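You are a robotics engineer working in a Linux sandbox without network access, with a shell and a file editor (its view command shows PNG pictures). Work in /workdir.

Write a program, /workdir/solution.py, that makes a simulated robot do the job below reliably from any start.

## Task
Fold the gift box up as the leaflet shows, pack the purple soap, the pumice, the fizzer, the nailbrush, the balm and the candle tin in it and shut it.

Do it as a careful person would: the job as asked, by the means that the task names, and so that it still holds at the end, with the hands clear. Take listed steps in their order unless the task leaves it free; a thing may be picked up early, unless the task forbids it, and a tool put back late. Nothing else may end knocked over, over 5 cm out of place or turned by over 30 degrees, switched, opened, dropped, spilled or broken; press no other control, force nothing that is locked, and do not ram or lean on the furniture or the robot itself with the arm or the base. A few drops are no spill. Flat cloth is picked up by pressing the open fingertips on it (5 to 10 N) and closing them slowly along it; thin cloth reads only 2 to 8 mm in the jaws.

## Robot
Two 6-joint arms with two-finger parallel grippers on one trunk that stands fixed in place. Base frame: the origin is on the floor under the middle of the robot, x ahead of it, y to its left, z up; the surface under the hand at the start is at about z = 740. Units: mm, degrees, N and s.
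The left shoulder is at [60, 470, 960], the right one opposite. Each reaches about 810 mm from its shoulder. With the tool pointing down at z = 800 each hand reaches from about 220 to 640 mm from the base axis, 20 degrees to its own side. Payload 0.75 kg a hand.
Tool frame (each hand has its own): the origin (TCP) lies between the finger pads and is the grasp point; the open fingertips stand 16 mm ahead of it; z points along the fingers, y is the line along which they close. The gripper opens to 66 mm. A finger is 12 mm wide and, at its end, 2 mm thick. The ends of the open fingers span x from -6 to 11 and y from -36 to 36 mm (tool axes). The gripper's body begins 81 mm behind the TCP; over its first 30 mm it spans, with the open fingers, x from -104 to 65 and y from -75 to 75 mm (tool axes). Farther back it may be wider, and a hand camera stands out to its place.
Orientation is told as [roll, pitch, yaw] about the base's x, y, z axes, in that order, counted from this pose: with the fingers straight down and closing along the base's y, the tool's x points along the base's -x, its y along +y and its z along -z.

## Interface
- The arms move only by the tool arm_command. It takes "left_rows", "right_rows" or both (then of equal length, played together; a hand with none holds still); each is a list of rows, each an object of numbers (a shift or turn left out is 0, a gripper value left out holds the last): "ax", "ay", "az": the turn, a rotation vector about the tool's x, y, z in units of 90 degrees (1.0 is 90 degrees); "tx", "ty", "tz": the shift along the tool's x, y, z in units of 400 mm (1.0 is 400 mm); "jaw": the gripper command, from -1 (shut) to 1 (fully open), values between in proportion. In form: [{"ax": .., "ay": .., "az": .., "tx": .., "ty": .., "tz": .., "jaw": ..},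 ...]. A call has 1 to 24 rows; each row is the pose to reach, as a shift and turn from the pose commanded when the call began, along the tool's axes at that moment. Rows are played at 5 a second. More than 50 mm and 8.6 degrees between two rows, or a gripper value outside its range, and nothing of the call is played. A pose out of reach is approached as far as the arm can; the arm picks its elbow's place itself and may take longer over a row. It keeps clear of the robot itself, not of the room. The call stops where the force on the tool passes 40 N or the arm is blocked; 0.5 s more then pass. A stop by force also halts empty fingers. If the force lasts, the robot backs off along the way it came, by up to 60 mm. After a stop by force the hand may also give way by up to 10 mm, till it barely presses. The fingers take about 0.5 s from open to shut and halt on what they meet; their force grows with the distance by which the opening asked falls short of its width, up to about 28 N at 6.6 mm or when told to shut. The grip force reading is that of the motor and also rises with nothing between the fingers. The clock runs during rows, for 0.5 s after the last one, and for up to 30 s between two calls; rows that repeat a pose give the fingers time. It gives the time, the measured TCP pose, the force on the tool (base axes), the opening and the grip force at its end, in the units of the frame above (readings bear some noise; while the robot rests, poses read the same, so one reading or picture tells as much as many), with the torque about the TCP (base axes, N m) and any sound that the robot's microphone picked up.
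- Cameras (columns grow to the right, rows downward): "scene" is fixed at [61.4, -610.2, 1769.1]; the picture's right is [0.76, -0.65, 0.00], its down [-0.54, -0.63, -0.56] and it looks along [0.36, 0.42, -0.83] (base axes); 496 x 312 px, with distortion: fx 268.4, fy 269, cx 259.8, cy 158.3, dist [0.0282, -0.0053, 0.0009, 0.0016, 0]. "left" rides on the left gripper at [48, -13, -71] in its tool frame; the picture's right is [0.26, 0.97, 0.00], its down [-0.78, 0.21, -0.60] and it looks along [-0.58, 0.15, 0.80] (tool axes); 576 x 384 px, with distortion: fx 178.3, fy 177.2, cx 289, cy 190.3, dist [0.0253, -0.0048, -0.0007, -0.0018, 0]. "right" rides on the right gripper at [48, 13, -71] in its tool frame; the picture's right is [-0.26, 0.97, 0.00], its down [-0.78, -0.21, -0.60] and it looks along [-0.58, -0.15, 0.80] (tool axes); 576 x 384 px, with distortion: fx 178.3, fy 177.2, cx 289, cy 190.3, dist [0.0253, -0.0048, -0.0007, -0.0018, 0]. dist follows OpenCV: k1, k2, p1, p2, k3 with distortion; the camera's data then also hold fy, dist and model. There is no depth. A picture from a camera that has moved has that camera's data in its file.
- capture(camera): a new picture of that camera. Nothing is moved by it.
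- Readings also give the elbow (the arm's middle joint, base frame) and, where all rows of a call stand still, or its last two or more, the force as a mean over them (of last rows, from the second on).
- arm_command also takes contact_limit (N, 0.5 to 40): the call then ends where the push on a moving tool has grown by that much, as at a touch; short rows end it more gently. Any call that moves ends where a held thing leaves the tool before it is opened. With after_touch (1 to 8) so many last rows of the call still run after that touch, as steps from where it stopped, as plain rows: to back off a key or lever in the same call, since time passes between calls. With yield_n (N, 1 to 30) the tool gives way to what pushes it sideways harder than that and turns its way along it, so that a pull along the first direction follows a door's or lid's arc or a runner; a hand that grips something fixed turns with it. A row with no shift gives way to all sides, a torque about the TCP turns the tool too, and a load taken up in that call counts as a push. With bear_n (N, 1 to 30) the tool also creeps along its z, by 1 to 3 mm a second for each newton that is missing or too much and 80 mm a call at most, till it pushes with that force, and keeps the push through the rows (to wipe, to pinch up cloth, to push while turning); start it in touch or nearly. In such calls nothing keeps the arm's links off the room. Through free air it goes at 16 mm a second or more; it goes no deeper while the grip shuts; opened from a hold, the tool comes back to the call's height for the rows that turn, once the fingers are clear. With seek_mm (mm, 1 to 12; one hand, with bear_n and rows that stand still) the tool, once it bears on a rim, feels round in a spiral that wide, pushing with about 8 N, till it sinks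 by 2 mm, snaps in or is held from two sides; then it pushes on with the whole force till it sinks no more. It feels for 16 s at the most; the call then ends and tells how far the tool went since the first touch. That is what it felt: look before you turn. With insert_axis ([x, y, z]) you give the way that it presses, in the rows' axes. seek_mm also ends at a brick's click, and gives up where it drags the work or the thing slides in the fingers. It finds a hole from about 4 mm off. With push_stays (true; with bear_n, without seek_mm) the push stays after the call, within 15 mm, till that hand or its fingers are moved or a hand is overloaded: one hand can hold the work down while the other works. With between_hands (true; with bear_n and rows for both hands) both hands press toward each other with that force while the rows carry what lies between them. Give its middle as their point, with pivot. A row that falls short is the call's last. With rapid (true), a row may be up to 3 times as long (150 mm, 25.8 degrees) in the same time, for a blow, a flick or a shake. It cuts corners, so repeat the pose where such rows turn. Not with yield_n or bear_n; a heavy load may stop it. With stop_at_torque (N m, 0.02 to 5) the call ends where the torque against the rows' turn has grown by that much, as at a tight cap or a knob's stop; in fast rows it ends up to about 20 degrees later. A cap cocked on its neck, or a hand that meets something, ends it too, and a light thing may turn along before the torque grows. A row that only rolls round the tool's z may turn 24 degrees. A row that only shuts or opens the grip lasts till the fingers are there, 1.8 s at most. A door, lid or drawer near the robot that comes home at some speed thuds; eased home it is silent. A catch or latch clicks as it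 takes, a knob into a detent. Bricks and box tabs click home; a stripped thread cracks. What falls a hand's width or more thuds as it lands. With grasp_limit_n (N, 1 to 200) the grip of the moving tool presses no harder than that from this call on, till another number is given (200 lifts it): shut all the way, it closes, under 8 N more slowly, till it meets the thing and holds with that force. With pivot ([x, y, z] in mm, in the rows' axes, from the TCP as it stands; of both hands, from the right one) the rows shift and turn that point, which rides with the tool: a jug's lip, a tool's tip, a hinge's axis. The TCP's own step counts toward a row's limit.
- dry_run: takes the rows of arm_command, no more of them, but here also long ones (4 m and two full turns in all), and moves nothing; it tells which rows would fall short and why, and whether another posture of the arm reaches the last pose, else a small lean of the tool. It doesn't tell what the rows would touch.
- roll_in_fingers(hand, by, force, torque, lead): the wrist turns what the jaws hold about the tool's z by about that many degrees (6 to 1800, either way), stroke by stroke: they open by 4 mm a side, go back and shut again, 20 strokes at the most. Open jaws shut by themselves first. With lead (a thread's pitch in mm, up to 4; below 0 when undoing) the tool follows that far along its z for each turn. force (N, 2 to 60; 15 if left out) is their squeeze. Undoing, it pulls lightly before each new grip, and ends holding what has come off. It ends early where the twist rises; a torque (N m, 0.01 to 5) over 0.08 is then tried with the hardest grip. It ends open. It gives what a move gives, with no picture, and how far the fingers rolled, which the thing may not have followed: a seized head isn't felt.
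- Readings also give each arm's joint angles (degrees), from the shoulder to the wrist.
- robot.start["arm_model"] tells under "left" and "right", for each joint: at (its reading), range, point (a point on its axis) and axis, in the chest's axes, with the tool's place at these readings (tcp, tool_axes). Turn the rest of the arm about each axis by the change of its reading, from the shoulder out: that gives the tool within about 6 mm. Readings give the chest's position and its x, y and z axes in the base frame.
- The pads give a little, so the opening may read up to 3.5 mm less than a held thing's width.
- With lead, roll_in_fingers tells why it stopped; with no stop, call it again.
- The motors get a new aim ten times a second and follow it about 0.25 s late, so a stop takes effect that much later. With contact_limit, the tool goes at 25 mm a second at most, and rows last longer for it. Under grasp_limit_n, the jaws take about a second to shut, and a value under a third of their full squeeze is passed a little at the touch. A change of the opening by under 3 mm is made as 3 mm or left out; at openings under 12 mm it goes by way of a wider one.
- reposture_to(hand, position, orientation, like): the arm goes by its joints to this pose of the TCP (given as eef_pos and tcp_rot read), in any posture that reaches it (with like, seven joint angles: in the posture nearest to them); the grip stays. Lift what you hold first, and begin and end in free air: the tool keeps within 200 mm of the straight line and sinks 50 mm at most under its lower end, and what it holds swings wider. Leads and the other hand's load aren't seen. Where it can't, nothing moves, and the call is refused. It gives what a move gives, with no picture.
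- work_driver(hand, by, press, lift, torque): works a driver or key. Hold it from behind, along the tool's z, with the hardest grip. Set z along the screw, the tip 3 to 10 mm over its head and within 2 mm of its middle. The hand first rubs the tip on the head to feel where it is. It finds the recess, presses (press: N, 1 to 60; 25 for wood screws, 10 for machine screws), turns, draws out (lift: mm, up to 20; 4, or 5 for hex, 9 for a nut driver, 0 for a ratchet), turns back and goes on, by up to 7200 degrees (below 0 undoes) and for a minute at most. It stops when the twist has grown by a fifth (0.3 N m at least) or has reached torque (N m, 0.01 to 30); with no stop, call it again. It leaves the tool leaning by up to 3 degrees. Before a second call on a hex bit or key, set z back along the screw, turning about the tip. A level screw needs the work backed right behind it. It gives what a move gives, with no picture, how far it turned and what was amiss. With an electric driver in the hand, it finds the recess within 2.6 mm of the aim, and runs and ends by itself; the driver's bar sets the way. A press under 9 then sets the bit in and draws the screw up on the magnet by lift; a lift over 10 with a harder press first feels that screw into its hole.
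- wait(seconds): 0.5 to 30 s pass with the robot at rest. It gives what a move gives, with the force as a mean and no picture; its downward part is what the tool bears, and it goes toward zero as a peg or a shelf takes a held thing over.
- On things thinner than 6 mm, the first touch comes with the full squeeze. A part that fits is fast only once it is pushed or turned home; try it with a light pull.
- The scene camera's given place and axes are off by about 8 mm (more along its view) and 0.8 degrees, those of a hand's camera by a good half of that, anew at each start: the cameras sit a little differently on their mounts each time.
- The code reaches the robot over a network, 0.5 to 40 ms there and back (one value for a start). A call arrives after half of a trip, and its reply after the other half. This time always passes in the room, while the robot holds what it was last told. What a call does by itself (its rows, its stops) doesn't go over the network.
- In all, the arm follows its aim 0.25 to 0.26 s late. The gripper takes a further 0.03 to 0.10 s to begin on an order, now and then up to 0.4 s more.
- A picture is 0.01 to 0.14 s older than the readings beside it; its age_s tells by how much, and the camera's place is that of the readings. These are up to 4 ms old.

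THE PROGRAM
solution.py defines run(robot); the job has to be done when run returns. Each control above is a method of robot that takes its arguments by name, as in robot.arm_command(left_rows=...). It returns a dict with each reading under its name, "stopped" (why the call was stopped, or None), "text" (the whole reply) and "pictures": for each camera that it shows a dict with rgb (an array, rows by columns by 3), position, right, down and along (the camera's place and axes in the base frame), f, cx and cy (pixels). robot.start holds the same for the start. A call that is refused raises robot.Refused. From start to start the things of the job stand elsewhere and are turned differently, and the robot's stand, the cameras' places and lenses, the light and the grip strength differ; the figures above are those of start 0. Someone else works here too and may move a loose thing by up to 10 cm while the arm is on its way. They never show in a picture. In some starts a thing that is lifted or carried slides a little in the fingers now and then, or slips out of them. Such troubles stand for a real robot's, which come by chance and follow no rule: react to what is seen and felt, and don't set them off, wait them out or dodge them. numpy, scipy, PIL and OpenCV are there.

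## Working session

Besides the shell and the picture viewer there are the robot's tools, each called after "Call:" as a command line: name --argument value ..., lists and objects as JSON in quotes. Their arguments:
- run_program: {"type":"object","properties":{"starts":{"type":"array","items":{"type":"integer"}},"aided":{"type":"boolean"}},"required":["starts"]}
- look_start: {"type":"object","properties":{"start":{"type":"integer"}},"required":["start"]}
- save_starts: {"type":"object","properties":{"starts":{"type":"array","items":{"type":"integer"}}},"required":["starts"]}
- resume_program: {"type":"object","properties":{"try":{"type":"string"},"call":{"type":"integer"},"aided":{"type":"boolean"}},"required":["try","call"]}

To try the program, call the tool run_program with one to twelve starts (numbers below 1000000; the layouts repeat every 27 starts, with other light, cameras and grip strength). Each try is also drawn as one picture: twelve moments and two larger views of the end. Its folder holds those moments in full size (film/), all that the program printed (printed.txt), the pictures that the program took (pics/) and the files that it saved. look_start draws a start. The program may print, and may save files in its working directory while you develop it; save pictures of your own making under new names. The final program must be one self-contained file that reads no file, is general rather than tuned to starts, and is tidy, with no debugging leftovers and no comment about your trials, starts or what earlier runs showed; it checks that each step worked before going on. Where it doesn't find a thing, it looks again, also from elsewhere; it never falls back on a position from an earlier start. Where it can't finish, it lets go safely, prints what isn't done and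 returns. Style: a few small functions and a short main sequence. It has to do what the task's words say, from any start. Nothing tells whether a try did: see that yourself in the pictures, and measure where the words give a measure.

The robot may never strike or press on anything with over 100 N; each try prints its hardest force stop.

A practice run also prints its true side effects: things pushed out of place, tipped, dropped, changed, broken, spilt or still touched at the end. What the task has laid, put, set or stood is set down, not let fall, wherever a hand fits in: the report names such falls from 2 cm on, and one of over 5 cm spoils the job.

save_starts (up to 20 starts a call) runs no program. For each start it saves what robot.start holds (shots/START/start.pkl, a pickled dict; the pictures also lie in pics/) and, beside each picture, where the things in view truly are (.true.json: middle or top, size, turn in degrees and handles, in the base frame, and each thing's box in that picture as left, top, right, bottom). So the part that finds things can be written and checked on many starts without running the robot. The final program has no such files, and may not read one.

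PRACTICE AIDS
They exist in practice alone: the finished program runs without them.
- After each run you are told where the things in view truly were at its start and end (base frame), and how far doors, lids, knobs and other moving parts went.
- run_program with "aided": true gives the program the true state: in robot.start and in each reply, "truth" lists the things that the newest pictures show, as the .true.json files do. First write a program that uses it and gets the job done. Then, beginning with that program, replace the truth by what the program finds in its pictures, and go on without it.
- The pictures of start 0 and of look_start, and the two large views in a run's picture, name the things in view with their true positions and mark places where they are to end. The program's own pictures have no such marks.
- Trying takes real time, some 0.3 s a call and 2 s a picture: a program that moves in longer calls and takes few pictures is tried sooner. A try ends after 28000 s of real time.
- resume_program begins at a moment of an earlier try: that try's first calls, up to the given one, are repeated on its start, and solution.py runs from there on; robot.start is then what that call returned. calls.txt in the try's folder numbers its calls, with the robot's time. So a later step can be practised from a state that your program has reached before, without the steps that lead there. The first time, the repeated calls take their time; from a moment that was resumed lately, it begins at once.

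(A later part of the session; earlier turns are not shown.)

View /workdir/v/a.png

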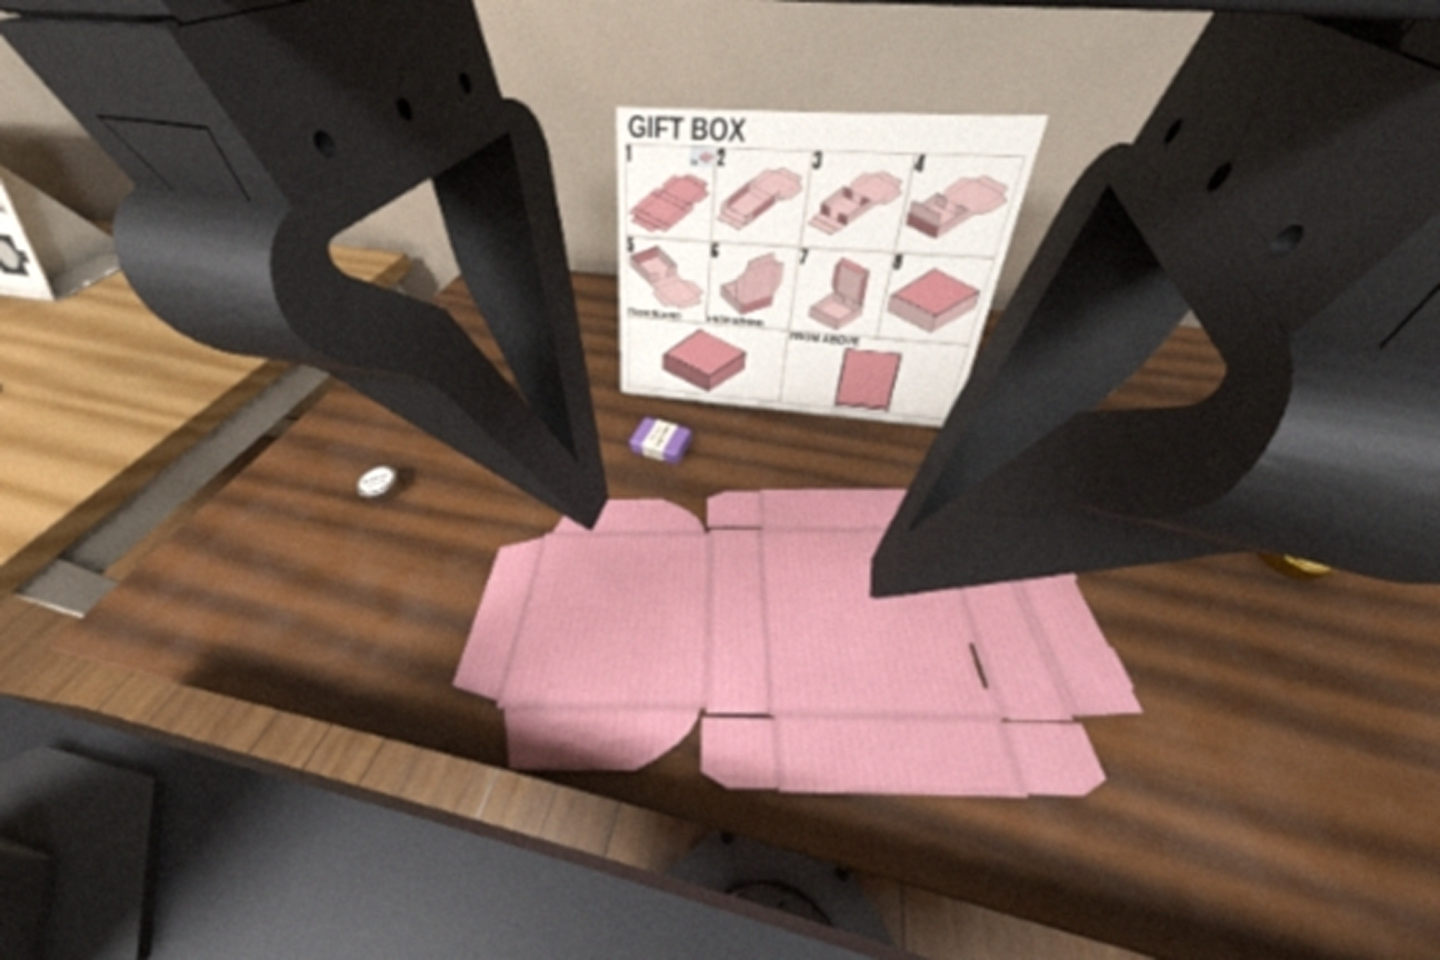

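View /workdir/v/b.png

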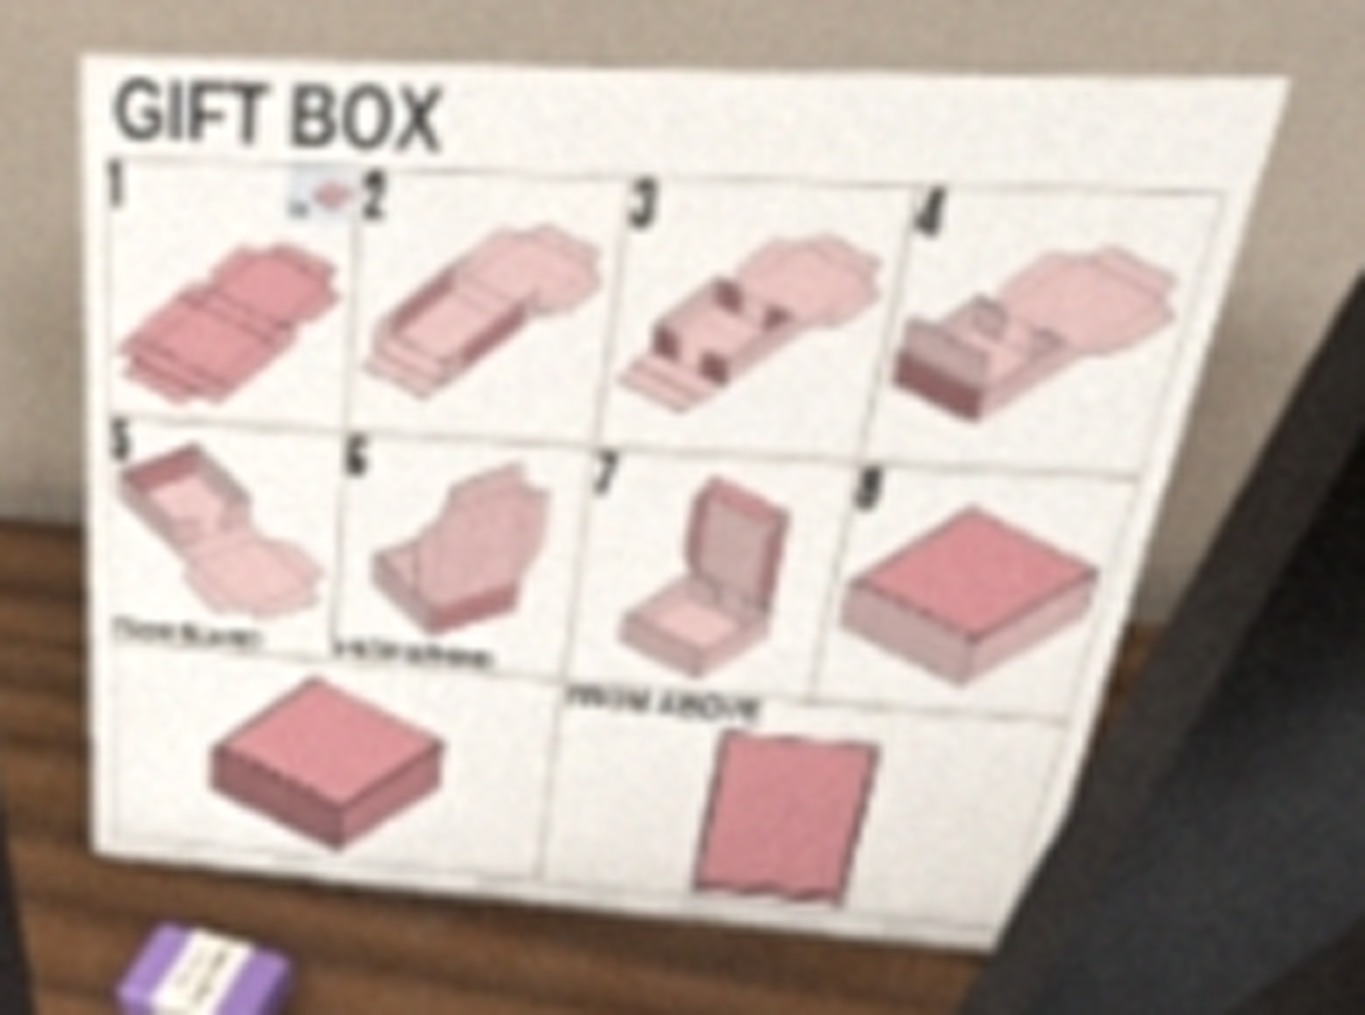

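View /workdir/v/c.png

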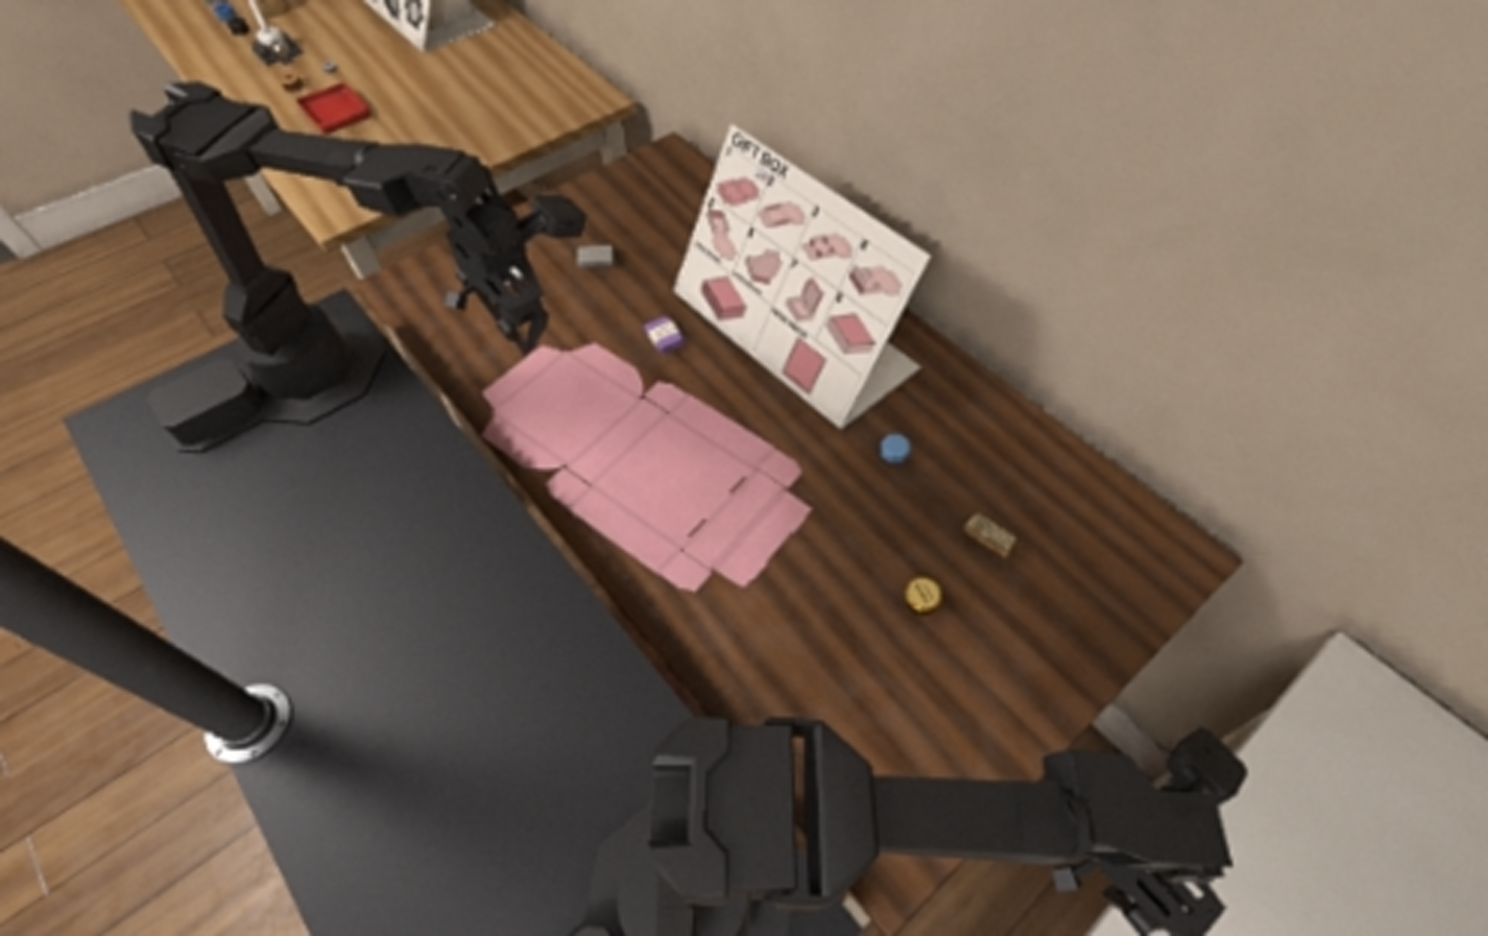

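```bash
cd /workdir; cat > lib_dev.py <<'E'
import pickle,json,cv2,numpy as np
def start(s): return pickle.load(open(f'/workdir/shots/{s}/start.pkl','rb'))
def truth(s):
    T={}
    for c in ('scene','left','right'):
        for t in json.load(open(f'/workdir/shots/{s}/pics/000_{c}.true.json'))['things']:
            T.setdefault(t['name'],t)
    return T
def sheet(ims,cols,path,scale=1):
    h,w=ims[0].shape[:2]
    rows=(len(ims)+cols-1)//cols
    out=np.zeros((rows*h,cols*w,3),np.uint8)
    for i,im in enumerate(ims): out[i//cols*h:i//cols*h+im.shape[0],i%cols*w:i%cols*w+im.shape[1]]=im[:h,:w]
    if scale!=1: out=cv2.resize(out,None,fx=scale,fy=scale,interpolation=cv2.INTER_CUBIC)
    cv2.imwrite(path,out[...,::-1])
E
python3 -c "
from lib_dev import *
ims=[]
for s in range(29):
    d=start(s);T=truth(s)
    im=d['pictures']['scene']['rgb'].copy(); cv2.putText(im,str(s),(5,25),0,0.9,(255,255,0),2); ims.append(im)
    b=T['gift box']
    print(s,b['centre'],b['size'],b['yaw'],T.get('gift box inside',{}).get('size'),d['left_eef_pos'],d['right_eef_pos'],d['chest position'],d['pictures']['scene']['position'])
    print('    ',[(k,v['centre'],v['size'],v['yaw']) for k,v in T.items() if not k.startswith('gift')])
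sheet(ims[:15],3,'v/a.png');sheet(ims[15:],3,'v/b.png')
"
```

```text
0 [390.0, 13.0, 741.0] [173.0, 183.0, 3.0] 12.0 [146.0, 146.0] [266.1, 112.7, 1067.1] [345.4, -691.6, 972.3] [-0.2, 0.1, 959.8] [  61.4 -610.2 1769.1]
     [('purple soap', [550.0, 255.0, 750.0], [62.0, 44.0, 20.0], 81.0), ('pumice', [572.0, 496.0, 750.0], [66.0, 42.0, 21.0], 145.0), ('fizzer', [681.0, -171.0, 749.0], [44.0, 44.0, 19.0], 29.0), ('nailbrush', [674.0, -369.0, 751.0], [72.0, 30.0, 23.0], 100.0), ('balm', [423.0, 543.0, 749.0], [40.0, 40.0, 19.0], 128.0), ('candle tin', [529.0, -372.0, 749.0], [50.0, 50.0, 19.0], -107.0)]
1 [373.0, -4.0, 741.0] [173.0, 183.0, 3.0] 37.0 [146.0, 146.0] [324.1, 139.6, 996.4] [358.4, -212.8, 1036.8] [-0.2, -0.1, 960.1] [ 267.1 -858.9 1434.8]
     [('purple soap', [493.0, 334.0, 750.0], [62.0, 44.0, 20.0], 136.0), ('pumice', [632.0, 357.0, 750.0], [66.0, 42.0, 21.0], 140.0), ('fizzer', [334.0, -420.0, 749.0], [44.0, 44.0, 19.0], -132.0), ('nailbrush', [441.0, -279.0, 751.0], [72.0, 30.0, 23.0], 27.0), ('balm', [538.0, 241.0, 749.0], [40.0, 40.0, 19.0], 61.0), ('candle tin', [639.0, -426.0, 749.0], [50.0, 50.0, 19.0], -173.0)]
2 [474.0, -18.0, 741.0] [173.0, 183.0, 3.0] 4.0 [146.0, 146.0] [328.5, 128.7, 1015.2] [318.1, -153.1, 1066.0] [0.1, 0.0, 960.2] [-553.1  927.5 2074.4]
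     [('purple soap', [344.0, 392.0, 750.0], [62.0, 44.0, 20.0], -41.0), ('pumice', [665.0, 307.0, 750.0], [66.0, 42.0, 21.0], -17.0), ('fizzer', [360.0, -296.0, 749.0], [44.0, 44.0, 19.0], 33.0), ('nailbrush', [480.0, -372.0, 751.0], [72.0, 30.0, 23.0], -58.0), ('balm', [708.0, 427.0, 749.0], [40.0, 40.0, 19.0], -127.0), ('candle tin', [495.0, -525.0, 749.0], [50.0, 50.0, 19.0], 144.0)]
3 [406.0, -24.0, 741.0] [173.0, 183.0, 3.0] 26.0 [146.0, 146.0] [319.2, 151.2, 1062.0] [324.2, -717.0, 999.6] [0.1, 0.1, 960.1] [ -51.4 -582.6 1774.3]
     [('purple soap', [375.0, 402.0, 750.0], [62.0, 44.0, 20.0], 12.0), ('pumice', [665.0, 451.0, 750.0], [66.0, 42.0, 21.0], 70.0), ('fizzer', [601.0, -268.0, 749.0], [44.0, 44.0, 19.0], 37.0), ('nailbrush', [692.0, -348.0, 751.0], [72.0, 30.0, 23.0], 19.0), ('balm', [535.0, 282.0, 749.0], [40.0, 40.0, 19.0], 16.0), ('candle tin', [532.0, -454.0, 749.0], [50.0, 50.0, 19.0], 9.0)]
4 [451.0, -92.0, 741.0] [173.0, 183.0, 3.0] 4.0 [146.0, 146.0] [278.7, 73.8, 1069.9] [376.8, -178.7, 1010.2] [0.0, -0.2, 960.0] [   92.5 -1154.5  2103.6]
     [('purple soap', [583.0, 232.0, 750.0], [62.0, 44.0, 20.0], 117.0), ('pumice', [561.0, 407.0, 750.0], [66.0, 42.0, 21.0], 126.0), ('fizzer', [314.0, -347.0, 749.0], [44.0, 44.0, 19.0], 27.0), ('nailbrush', [443.0, -407.0, 751.0], [72.0, 30.0, 23.0], 15.0), ('balm', [476.0, 361.0, 749.0], [40.0, 40.0, 19.0], -48.0), ('candle tin', [617.0, -345.0, 749.0], [50.0, 50.0, 19.0], -87.0)]
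5 [377.0, -16.0, 741.0] [173.0, 183.0, 3.0] 29.0 [146.0, 146.0] [340.3, 89.9, 990.0] [360.3, -210.7, 1042.6] [-0.0, 0.0, 960.0] [-230.4 -541.7 1974.2]
     [('purple soap', [510.0, 285.0, 750.0], [62.0, 44.0, 20.0], 171.0), ('pumice', [414.0, 361.0, 750.0], [66.0, 42.0, 21.0], 137.0), ('fizzer', [418.0, -518.0, 749.0], [44.0, 44.0, 19.0], -70.0), ('nailbrush', [401.0, -311.0, 751.0], [72.0, 30.0, 23.0], 23.0), ('balm', [616.0, 198.0, 749.0], [40.0, 40.0, 19.0], 84.0), ('candle tin', [506.0, -274.0, 749.0], [50.0, 50.0, 19.0], 169.0)]
6 [431.0, -90.0, 741.0] [173.0, 183.0, 3.0] 8.0 [146.0, 146.0] [383.3, 165.3, 981.3] [321.5, -145.4, 1003.2] [0.0, 0.1, 960.0] [ 150.5 -771.8 1510. ]
     [('purple soap', [423.0, 447.0, 750.0], [62.0, 44.0, 20.0], -131.0), ('pumice', [649.0, 425.0, 750.0], [66.0, 42.0, 21.0], 123.0), ('fizzer', [434.0, -394.0, 749.0], [44.0, 44.0, 19.0], 21.0), ('nailbrush', [367.0, -473.0, 751.0], [72.0, 30.0, 23.0], -153.0), ('balm', [597.0, 263.0, 749.0], [40.0, 40.0, 19.0], -100.0), ('candle tin', [525.0, -358.0, 749.0], [50.0, 50.0, 19.0], 70.0)]
7 [428.0, -164.0, 741.0] [173.0, 183.0, 3.0] 18.0 [146.0, 146.0] [345.2, 69.6, 1033.3] [402.2, -238.8, 985.5] [0.1, 0.0, 960.0] [-401.9  970.9 2126.2]
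     [('purple soap', [298.0, 465.0, 750.0], [62.0, 44.0, 20.0], -95.0), ('pumice', [579.0, 394.0, 750.0], [66.0, 42.0, 21.0], 138.0), ('fizzer', [444.0, -496.0, 749.0], [44.0, 44.0, 19.0], 43.0), ('nailbrush', [625.0, -357.0, 751.0], [72.0, 30.0, 23.0], -171.0), ('balm', [571.0, 205.0, 749.0], [40.0, 40.0, 19.0], -53.0), ('candle tin', [296.0, -430.0, 749.0], [50.0, 50.0, 19.0], 162.0)]
8 [459.0, -48.0, 741.0] [173.0, 183.0, 3.0] 27.0 [146.0, 146.0] [392.1, 140.0, 966.9] [432.0, -257.8, 1006.4] [-0.2, 0.1, 959.8] [-217.1 1333.3 1776.3]
     [('purple soap', [461.0, 441.0, 750.0], [62.0, 44.0, 20.0], 102.0), ('pumice', [591.0, 338.0, 750.0], [66.0, 42.0, 21.0], -29.0), ('fizzer', [519.0, -495.0, 749.0], [44.0, 44.0, 19.0], 116.0), ('nailbrush', [466.0, -408.0, 751.0], [72.0, 30.0, 23.0], -141.0), ('balm', [655.0, 230.0, 749.0], [40.0, 40.0, 19.0], 14.0), ('candle tin', [591.0, -310.0, 749.0], [50.0, 50.0, 19.0], -25.0)]
9 [394.0, 148.0, 741.0] [173.0, 183.0, 3.0] 150.0 [146.0, 146.0] [345.6, 279.8, 1066.1] [280.1, -68.2, 1048.8] [-0.1, -0.1, 959.9] [ -68.3  127.8 2174.8]
     [('purple soap', [615.0, 486.0, 750.0], [62.0, 44.0, 20.0], -102.0), ('pumice', [519.0, 473.0, 750.0], [66.0, 42.0, 21.0], -13.0), ('fizzer', [464.0, -285.0, 749.0], [44.0, 44.0, 19.0], 152.0), ('nailbrush', [241.0, -308.0, 751.0], [72.0, 30.0, 23.0], -153.0), ('balm', [713.0, 289.0, 749.0], [40.0, 40.0, 19.0], -41.0), ('candle tin', [337.0, -308.0, 749.0], [50.0, 50.0, 19.0], -41.0)]
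10 [456.0, -89.0, 741.0] [173.0, 183.0, 3.0] 8.0 [146.0, 146.0] [273.4, 94.6, 1074.2] [380.9, -167.7, 990.3] [-0.1, 0.1, 959.9] [   93.2 -1061.5  1564. ]
     [('purple soap', [501.0, 372.0, 750.0], [62.0, 44.0, 20.0], -156.0), ('pumice', [488.0, 516.0, 750.0], [66.0, 42.0, 21.0], 12.0), ('fizzer', [604.0, -409.0, 749.0], [44.0, 44.0, 19.0], 9.0), ('nailbrush', [362.0, -338.0, 751.0], [72.0, 30.0, 23.0], 94.0), ('balm', [638.0, 374.0, 749.0], [40.0, 40.0, 19.0], 152.0), ('candle tin', [643.0, -306.0, 749.0], [50.0, 50.0, 19.0], -129.0)]
11 [379.0, -15.0, 741.0] [173.0, 183.0, 3.0] 14.0 [146.0, 146.0] [385.9, 156.1, 983.8] [330.9, -122.0, 1003.2] [0.0, -0.1, 959.9] [  52.2  462.6 1764.5]
     [('purple soap', [478.0, 469.0, 750.0], [62.0, 44.0, 20.0], -74.0), ('pumice', [694.0, 397.0, 750.0], [66.0, 42.0, 21.0], 35.0), ('nailbrush', [495.0, -306.0, 751.0], [72.0, 30.0, 23.0], 41.0), ('balm', [311.0, 454.0, 749.0], [40.0, 40.0, 19.0], 6.0), ('candle tin', [368.0, -520.0, 749.0], [50.0, 50.0, 19.0], 79.0)]
12 [421.0, -205.0, 741.0] [173.0, 183.0, 3.0] 5.0 [146.0, 146.0] [350.5, 35.6, 1034.8] [342.0, -239.5, 1023.8] [-0.2, -0.0, 959.9] [ 322.6  983.8 1614.2]
     [('purple soap', [631.0, 183.0, 750.0], [62.0, 44.0, 20.0], 120.0), ('pumice', [346.0, 228.0, 750.0], [66.0, 42.0, 21.0], -105.0), ('fizzer', [316.0, -410.0, 749.0], [44.0, 44.0, 19.0], 91.0), ('nailbrush', [387.0, -510.0, 751.0], [72.0, 30.0, 23.0], -133.0), ('balm', [587.0, 279.0, 749.0], [40.0, 40.0, 19.0], -103.0), ('candle tin', [580.0, -466.0, 749.0], [50.0, 50.0, 19.0], 105.0)]
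13 [441.0, 19.0, 741.0] [173.0, 183.0, 3.0] 15.0 [146.0, 146.0] [323.4, 141.9, 1050.8] [377.0, -177.6, 965.4] [0.1, 0.1, 960.1] [ 154.6 -724.9 1430.2]
     [('purple soap', [706.0, 400.0, 750.0], [62.0, 44.0, 20.0], -115.0), ('pumice', [445.0, 433.0, 750.0], [66.0, 42.0, 21.0], -151.0), ('fizzer', [413.0, -413.0, 749.0], [44.0, 44.0, 19.0], -7.0), ('nailbrush', [642.0, -280.0, 751.0], [72.0, 30.0, 23.0], -46.0), ('candle tin', [546.0, -275.0, 749.0], [50.0, 50.0, 19.0], 4.0)]
14 [427.0, -56.0, 741.0] [173.0, 183.0, 3.0] 8.0 [146.0, 146.0] [330.0, 125.5, 1019.2] [313.4, -162.8, 1047.7] [-0.0, -0.1, 960.1] [-519.4  563.5 2240.3]
     [('purple soap', [297.0, 384.0, 750.0], [62.0, 44.0, 20.0], 118.0), ('pumice', [411.0, 369.0, 750.0], [66.0, 42.0, 21.0], -48.0), ('fizzer', [341.0, -481.0, 749.0], [44.0, 44.0, 19.0], -84.0), ('nailbrush', [382.0, -339.0, 751.0], [72.0, 30.0, 23.0], 42.0), ('balm', [575.0, 379.0, 749.0], [40.0, 40.0, 19.0], -65.0), ('candle tin', [643.0, -281.0, 749.0], [50.0, 50.0, 19.0], -161.0)]
15 [419.0, -102.0, 741.0] [173.0, 183.0, 3.0] 26.0 [146.0, 146.0] [272.6, 95.4, 1064.3] [320.3, -148.6, 1017.2] [-0.1, 0.2, 959.9] [ 172.4  737.6 1544.8]
     [('purple soap', [576.0, 345.0, 750.0], [62.0, 44.0, 20.0], 173.0), ('pumice', [317.0, 396.0, 750.0], [66.0, 42.0, 21.0], 165.0), ('fizzer', [277.0, -380.0, 749.0], [44.0, 44.0, 19.0], 94.0), ('nailbrush', [384.0, -386.0, 751.0], [72.0, 30.0, 23.0], -103.0), ('balm', [660.0, 416.0, 749.0], [40.0, 40.0, 19.0], 143.0), ('candle tin', [520.0, -384.0, 749.0], [50.0, 50.0, 19.0], -81.0)]
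16 [425.0, -152.0, 741.0] [173.0, 183.0, 3.0] 23.0 [146.0, 146.0] [345.0, 70.8, 1014.3] [317.6, -152.8, 1022.0] [-0.0, -0.1, 959.8] [-222.1  559.3 1878.6]
     [('purple soap', [484.0, 399.0, 750.0], [62.0, 44.0, 20.0], -2.0), ('pumice', [498.0, 288.0, 750.0], [66.0, 42.0, 21.0], 104.0), ('fizzer', [677.0, -356.0, 749.0], [44.0, 44.0, 19.0], -52.0), ('nailbrush', [473.0, -489.0, 751.0], [72.0, 30.0, 23.0], -177.0), ('balm', [684.0, 323.0, 749.0], [40.0, 40.0, 19.0], 10.0)]
17 [491.0, 58.0, 741.0] [173.0, 183.0, 3.0] 156.0 [146.0, 146.0] [403.2, 224.4, 1017.3] [324.9, -137.1, 1006.8] [0.1, 0.0, 960.0] [-204.7 1036.1 2189.6]
     [('purple soap', [338.0, 230.0, 750.0], [62.0, 44.0, 20.0], -40.0), ('pumice', [411.0, 473.0, 750.0], [66.0, 42.0, 21.0], 34.0), ('fizzer', [450.0, -383.0, 749.0], [44.0, 44.0, 19.0], -104.0), ('nailbrush', [687.0, -382.0, 751.0], [72.0, 30.0, 23.0], -55.0), ('balm', [408.0, 327.0, 749.0], [40.0, 40.0, 19.0], 108.0), ('candle tin', [556.0, -338.0, 749.0], [50.0, 50.0, 19.0], 151.0)]
18 [355.0, -141.0, 741.0] [173.0, 183.0, 3.0] -26.0 [146.0, 146.0] [337.6, 101.6, 982.4] [354.6, -220.2, 1016.0] [-0.2, -0.0, 959.9] [ 116.   766.3 1426.6]
     [('purple soap', [362.0, 283.0, 750.0], [62.0, 44.0, 20.0], 112.0), ('pumice', [413.0, 460.0, 750.0], [66.0, 42.0, 21.0], -154.0), ('fizzer', [421.0, -385.0, 749.0], [44.0, 44.0, 19.0], -157.0), ('nailbrush', [686.0, -296.0, 751.0], [72.0, 30.0, 23.0], -33.0), ('balm', [444.0, 265.0, 749.0], [40.0, 40.0, 19.0], 26.0), ('candle tin', [540.0, -451.0, 749.0], [50.0, 50.0, 19.0], -148.0)]
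19 [409.0, -84.0, 741.0] [173.0, 183.0, 3.0] 40.0 [146.0, 146.0] [327.2, 132.5, 1056.7] [362.5, -205.1, 969.2] [0.1, 0.0, 959.8] [-145.9  722.7 1785.2]
     [('purple soap', [590.0, 319.0, 750.0], [62.0, 44.0, 20.0], -175.0), ('pumice', [409.0, 332.0, 750.0], [66.0, 42.0, 21.0], 27.0), ('fizzer', [394.0, -422.0, 749.0], [44.0, 44.0, 19.0], 0.0), ('nailbrush', [323.0, -370.0, 751.0], [72.0, 30.0, 23.0], -123.0), ('balm', [506.0, 321.0, 749.0], [40.0, 40.0, 19.0], 164.0), ('candle tin', [525.0, -338.0, 749.0], [50.0, 50.0, 19.0], -157.0)]
20 [364.0, -111.0, 741.0] [173.0, 183.0, 3.0] 21.0 [146.0, 146.0] [344.7, 72.6, 1005.0] [316.5, -155.1, 1024.0] [-0.0, -0.0, 960.1] [-224.2  881.5 2234.3]
     [('purple soap', [547.0, 213.0, 750.0], [62.0, 44.0, 20.0], -8.0), ('pumice', [558.0, 330.0, 750.0], [66.0, 42.0, 21.0], 152.0), ('fizzer', [362.0, -457.0, 749.0], [44.0, 44.0, 19.0], -176.0), ('nailbrush', [565.0, -487.0, 751.0], [72.0, 30.0, 23.0], -39.0), ('balm', [543.0, 414.0, 749.0], [40.0, 40.0, 19.0], 100.0), ('candle tin', [576.0, -360.0, 749.0], [50.0, 50.0, 19.0], 154.0)]
21 [377.0, -8.0, 741.0] [173.0, 183.0, 3.0] -22.0 [146.0, 146.0] [379.2, 173.6, 979.5] [322.8, -142.5, 1011.2] [-0.2, -0.0, 960.2] [ 268.1  807.  1503.6]
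     [('purple soap', [313.0, 397.0, 750.0], [62.0, 44.0, 20.0], 128.0), ('pumice', [436.0, 478.0, 750.0], [66.0, 42.0, 21.0], -94.0), ('fizzer', [411.0, -372.0, 749.0], [44.0, 44.0, 19.0], -151.0), ('nailbrush', [730.0, -330.0, 751.0], [72.0, 30.0, 23.0], 152.0), ('balm', [648.0, 357.0, 749.0], [40.0, 40.0, 19.0], 151.0), ('candle tin', [653.0, -510.0, 749.0], [50.0, 50.0, 19.0], -152.0)]
22 [478.0, -2.0, 741.0] [173.0, 183.0, 3.0] 16.0 [146.0, 146.0] [342.4, 696.7, 1017.5] [431.4, -256.2, 1011.8] [0.1, -0.2, 959.9] [ 190.8  756.8 1692.6]
     [('purple soap', [373.0, 434.0, 750.0], [62.0, 44.0, 20.0], 21.0), ('pumice', [659.0, 154.0, 750.0], [66.0, 42.0, 21.0], 66.0), ('fizzer', [483.0, -289.0, 749.0], [44.0, 44.0, 19.0], -60.0), ('nailbrush', [493.0, -457.0, 751.0], [72.0, 30.0, 23.0], 162.0), ('balm', [668.0, 279.0, 749.0], [40.0, 40.0, 19.0], -42.0), ('candle tin', [612.0, -432.0, 749.0], [50.0, 50.0, 19.0], -168.0)]
23 [393.0, -47.0, 741.0] [173.0, 183.0, 3.0] 14.0 [146.0, 146.0] [387.0, 154.9, 981.4] [405.3, -205.8, 997.3] [-0.1, 0.2, 960.0] [ 122.9 1146.5 1613.5]
     [('purple soap', [537.0, 235.0, 750.0], [62.0, 44.0, 20.0], -164.0), ('pumice', [439.0, 488.0, 750.0], [66.0, 42.0, 21.0], -139.0), ('fizzer', [634.0, -313.0, 749.0], [44.0, 44.0, 19.0], 151.0), ('nailbrush', [547.0, -304.0, 751.0], [72.0, 30.0, 23.0], 4.0), ('balm', [486.0, 337.0, 749.0], [40.0, 40.0, 19.0], -56.0), ('candle tin', [662.0, -427.0, 749.0], [50.0, 50.0, 19.0], -30.0)]
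24 [343.0, 85.0, 741.0] [173.0, 183.0, 3.0] -173.0 [146.0, 146.0] [346.8, 232.3, 1067.0] [270.5, -100.3, 1067.9] [-0.1, 0.3, 959.9] [ -53.9 -262.3 1660.8]
     [('purple soap', [550.0, 518.0, 750.0], [62.0, 44.0, 20.0], 18.0), ('pumice', [442.0, 331.0, 750.0], [66.0, 42.0, 21.0], 11.0), ('fizzer', [288.0, -316.0, 749.0], [44.0, 44.0, 19.0], 93.0), ('nailbrush', [541.0, -317.0, 751.0], [72.0, 30.0, 23.0], 138.0), ('balm', [592.0, 297.0, 749.0], [40.0, 40.0, 19.0], 79.0)]
25 [416.0, -7.0, 741.0] [173.0, 183.0, 3.0] 18.0 [146.0, 146.0] [365.6, 200.8, 1027.6] [371.4, -189.6, 984.0] [-0.1, 0.0, 960.0] [-227.3 -746.3 1738.1]
     [('purple soap', [675.0, 417.0, 750.0], [62.0, 44.0, 20.0], -86.0), ('pumice', [538.0, 305.0, 750.0], [66.0, 42.0, 21.0], -53.0), ('fizzer', [347.0, -353.0, 749.0], [44.0, 44.0, 19.0], 145.0), ('nailbrush', [657.0, -403.0, 751.0], [72.0, 30.0, 23.0], -157.0), ('balm', [478.0, 441.0, 749.0], [40.0, 40.0, 19.0], -140.0), ('candle tin', [480.0, -314.0, 749.0], [50.0, 50.0, 19.0], 41.0)]
26 [421.0, -27.0, 741.0] [173.0, 183.0, 3.0] -172.0 [146.0, 146.0] [331.1, 121.4, 979.0] [371.4, -190.1, 974.5] [0.0, -0.0, 960.2] [ 124.1 -764.6 1451.4]
     [('purple soap', [391.0, 335.0, 750.0], [62.0, 44.0, 20.0], -131.0), ('pumice', [683.0, 271.0, 750.0], [66.0, 42.0, 21.0], 43.0), ('fizzer', [328.0, -386.0, 749.0], [44.0, 44.0, 19.0], -83.0), ('nailbrush', [516.0, -476.0, 751.0], [72.0, 30.0, 23.0], -75.0), ('balm', [490.0, 450.0, 749.0], [40.0, 40.0, 19.0], -41.0), ('candle tin', [612.0, -482.0, 749.0], [50.0, 50.0, 19.0], -34.0)]
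27 [390.0, 13.0, 741.0] [173.0, 183.0, 3.0] 12.0 [146.0, 146.0] [319.2, 150.9, 1025.8] [337.7, -101.1, 994.2] [-0.0, -0.0, 959.9] [-440.9 -882.3 2070.4]
     [('purple soap', [550.0, 255.0, 750.0], [62.0, 44.0, 20.0], 81.0), ('pumice', [572.0, 496.0, 750.0], [66.0, 42.0, 21.0], 145.0), ('fizzer', [681.0, -171.0, 749.0], [44.0, 44.0, 19.0], 29.0), ('nailbrush', [674.0, -369.0, 751.0], [72.0, 30.0, 23.0], 100.0), ('balm', [423.0, 543.0, 749.0], [40.0, 40.0, 19.0], 128.0), ('candle tin', [529.0, -372.0, 749.0], [50.0, 50.0, 19.0], -107.0)]
28 [373.0, -4.0, 741.0] [173.0, 183.0, 3.0] 37.0 [146.0, 146.0] [333.9, 111.6, 980.5] [311.9, -165.2, 1074.8] [0.2, -0.1, 959.9] [ 314.6 -840.8 1469.9]
     [('purple soap', [493.0, 334.0, 750.0], [62.0, 44.0, 20.0], 136.0), ('pumice', [632.0, 357.0, 750.0], [66.0, 42.0, 21.0], 140.0), ('fizzer', [334.0, -420.0, 749.0], [44.0, 44.0, 19.0], -132.0), ('nailbrush', [441.0, -279.0, 751.0], [72.0, 30.0, 23.0], 27.0), ('balm', [538.0, 241.0, 749.0], [40.0, 40.0, 19.0], 61.0), ('candle tin', [639.0, -426.0, 749.0], [50.0, 50.0, 19.0], -173.0)]
```

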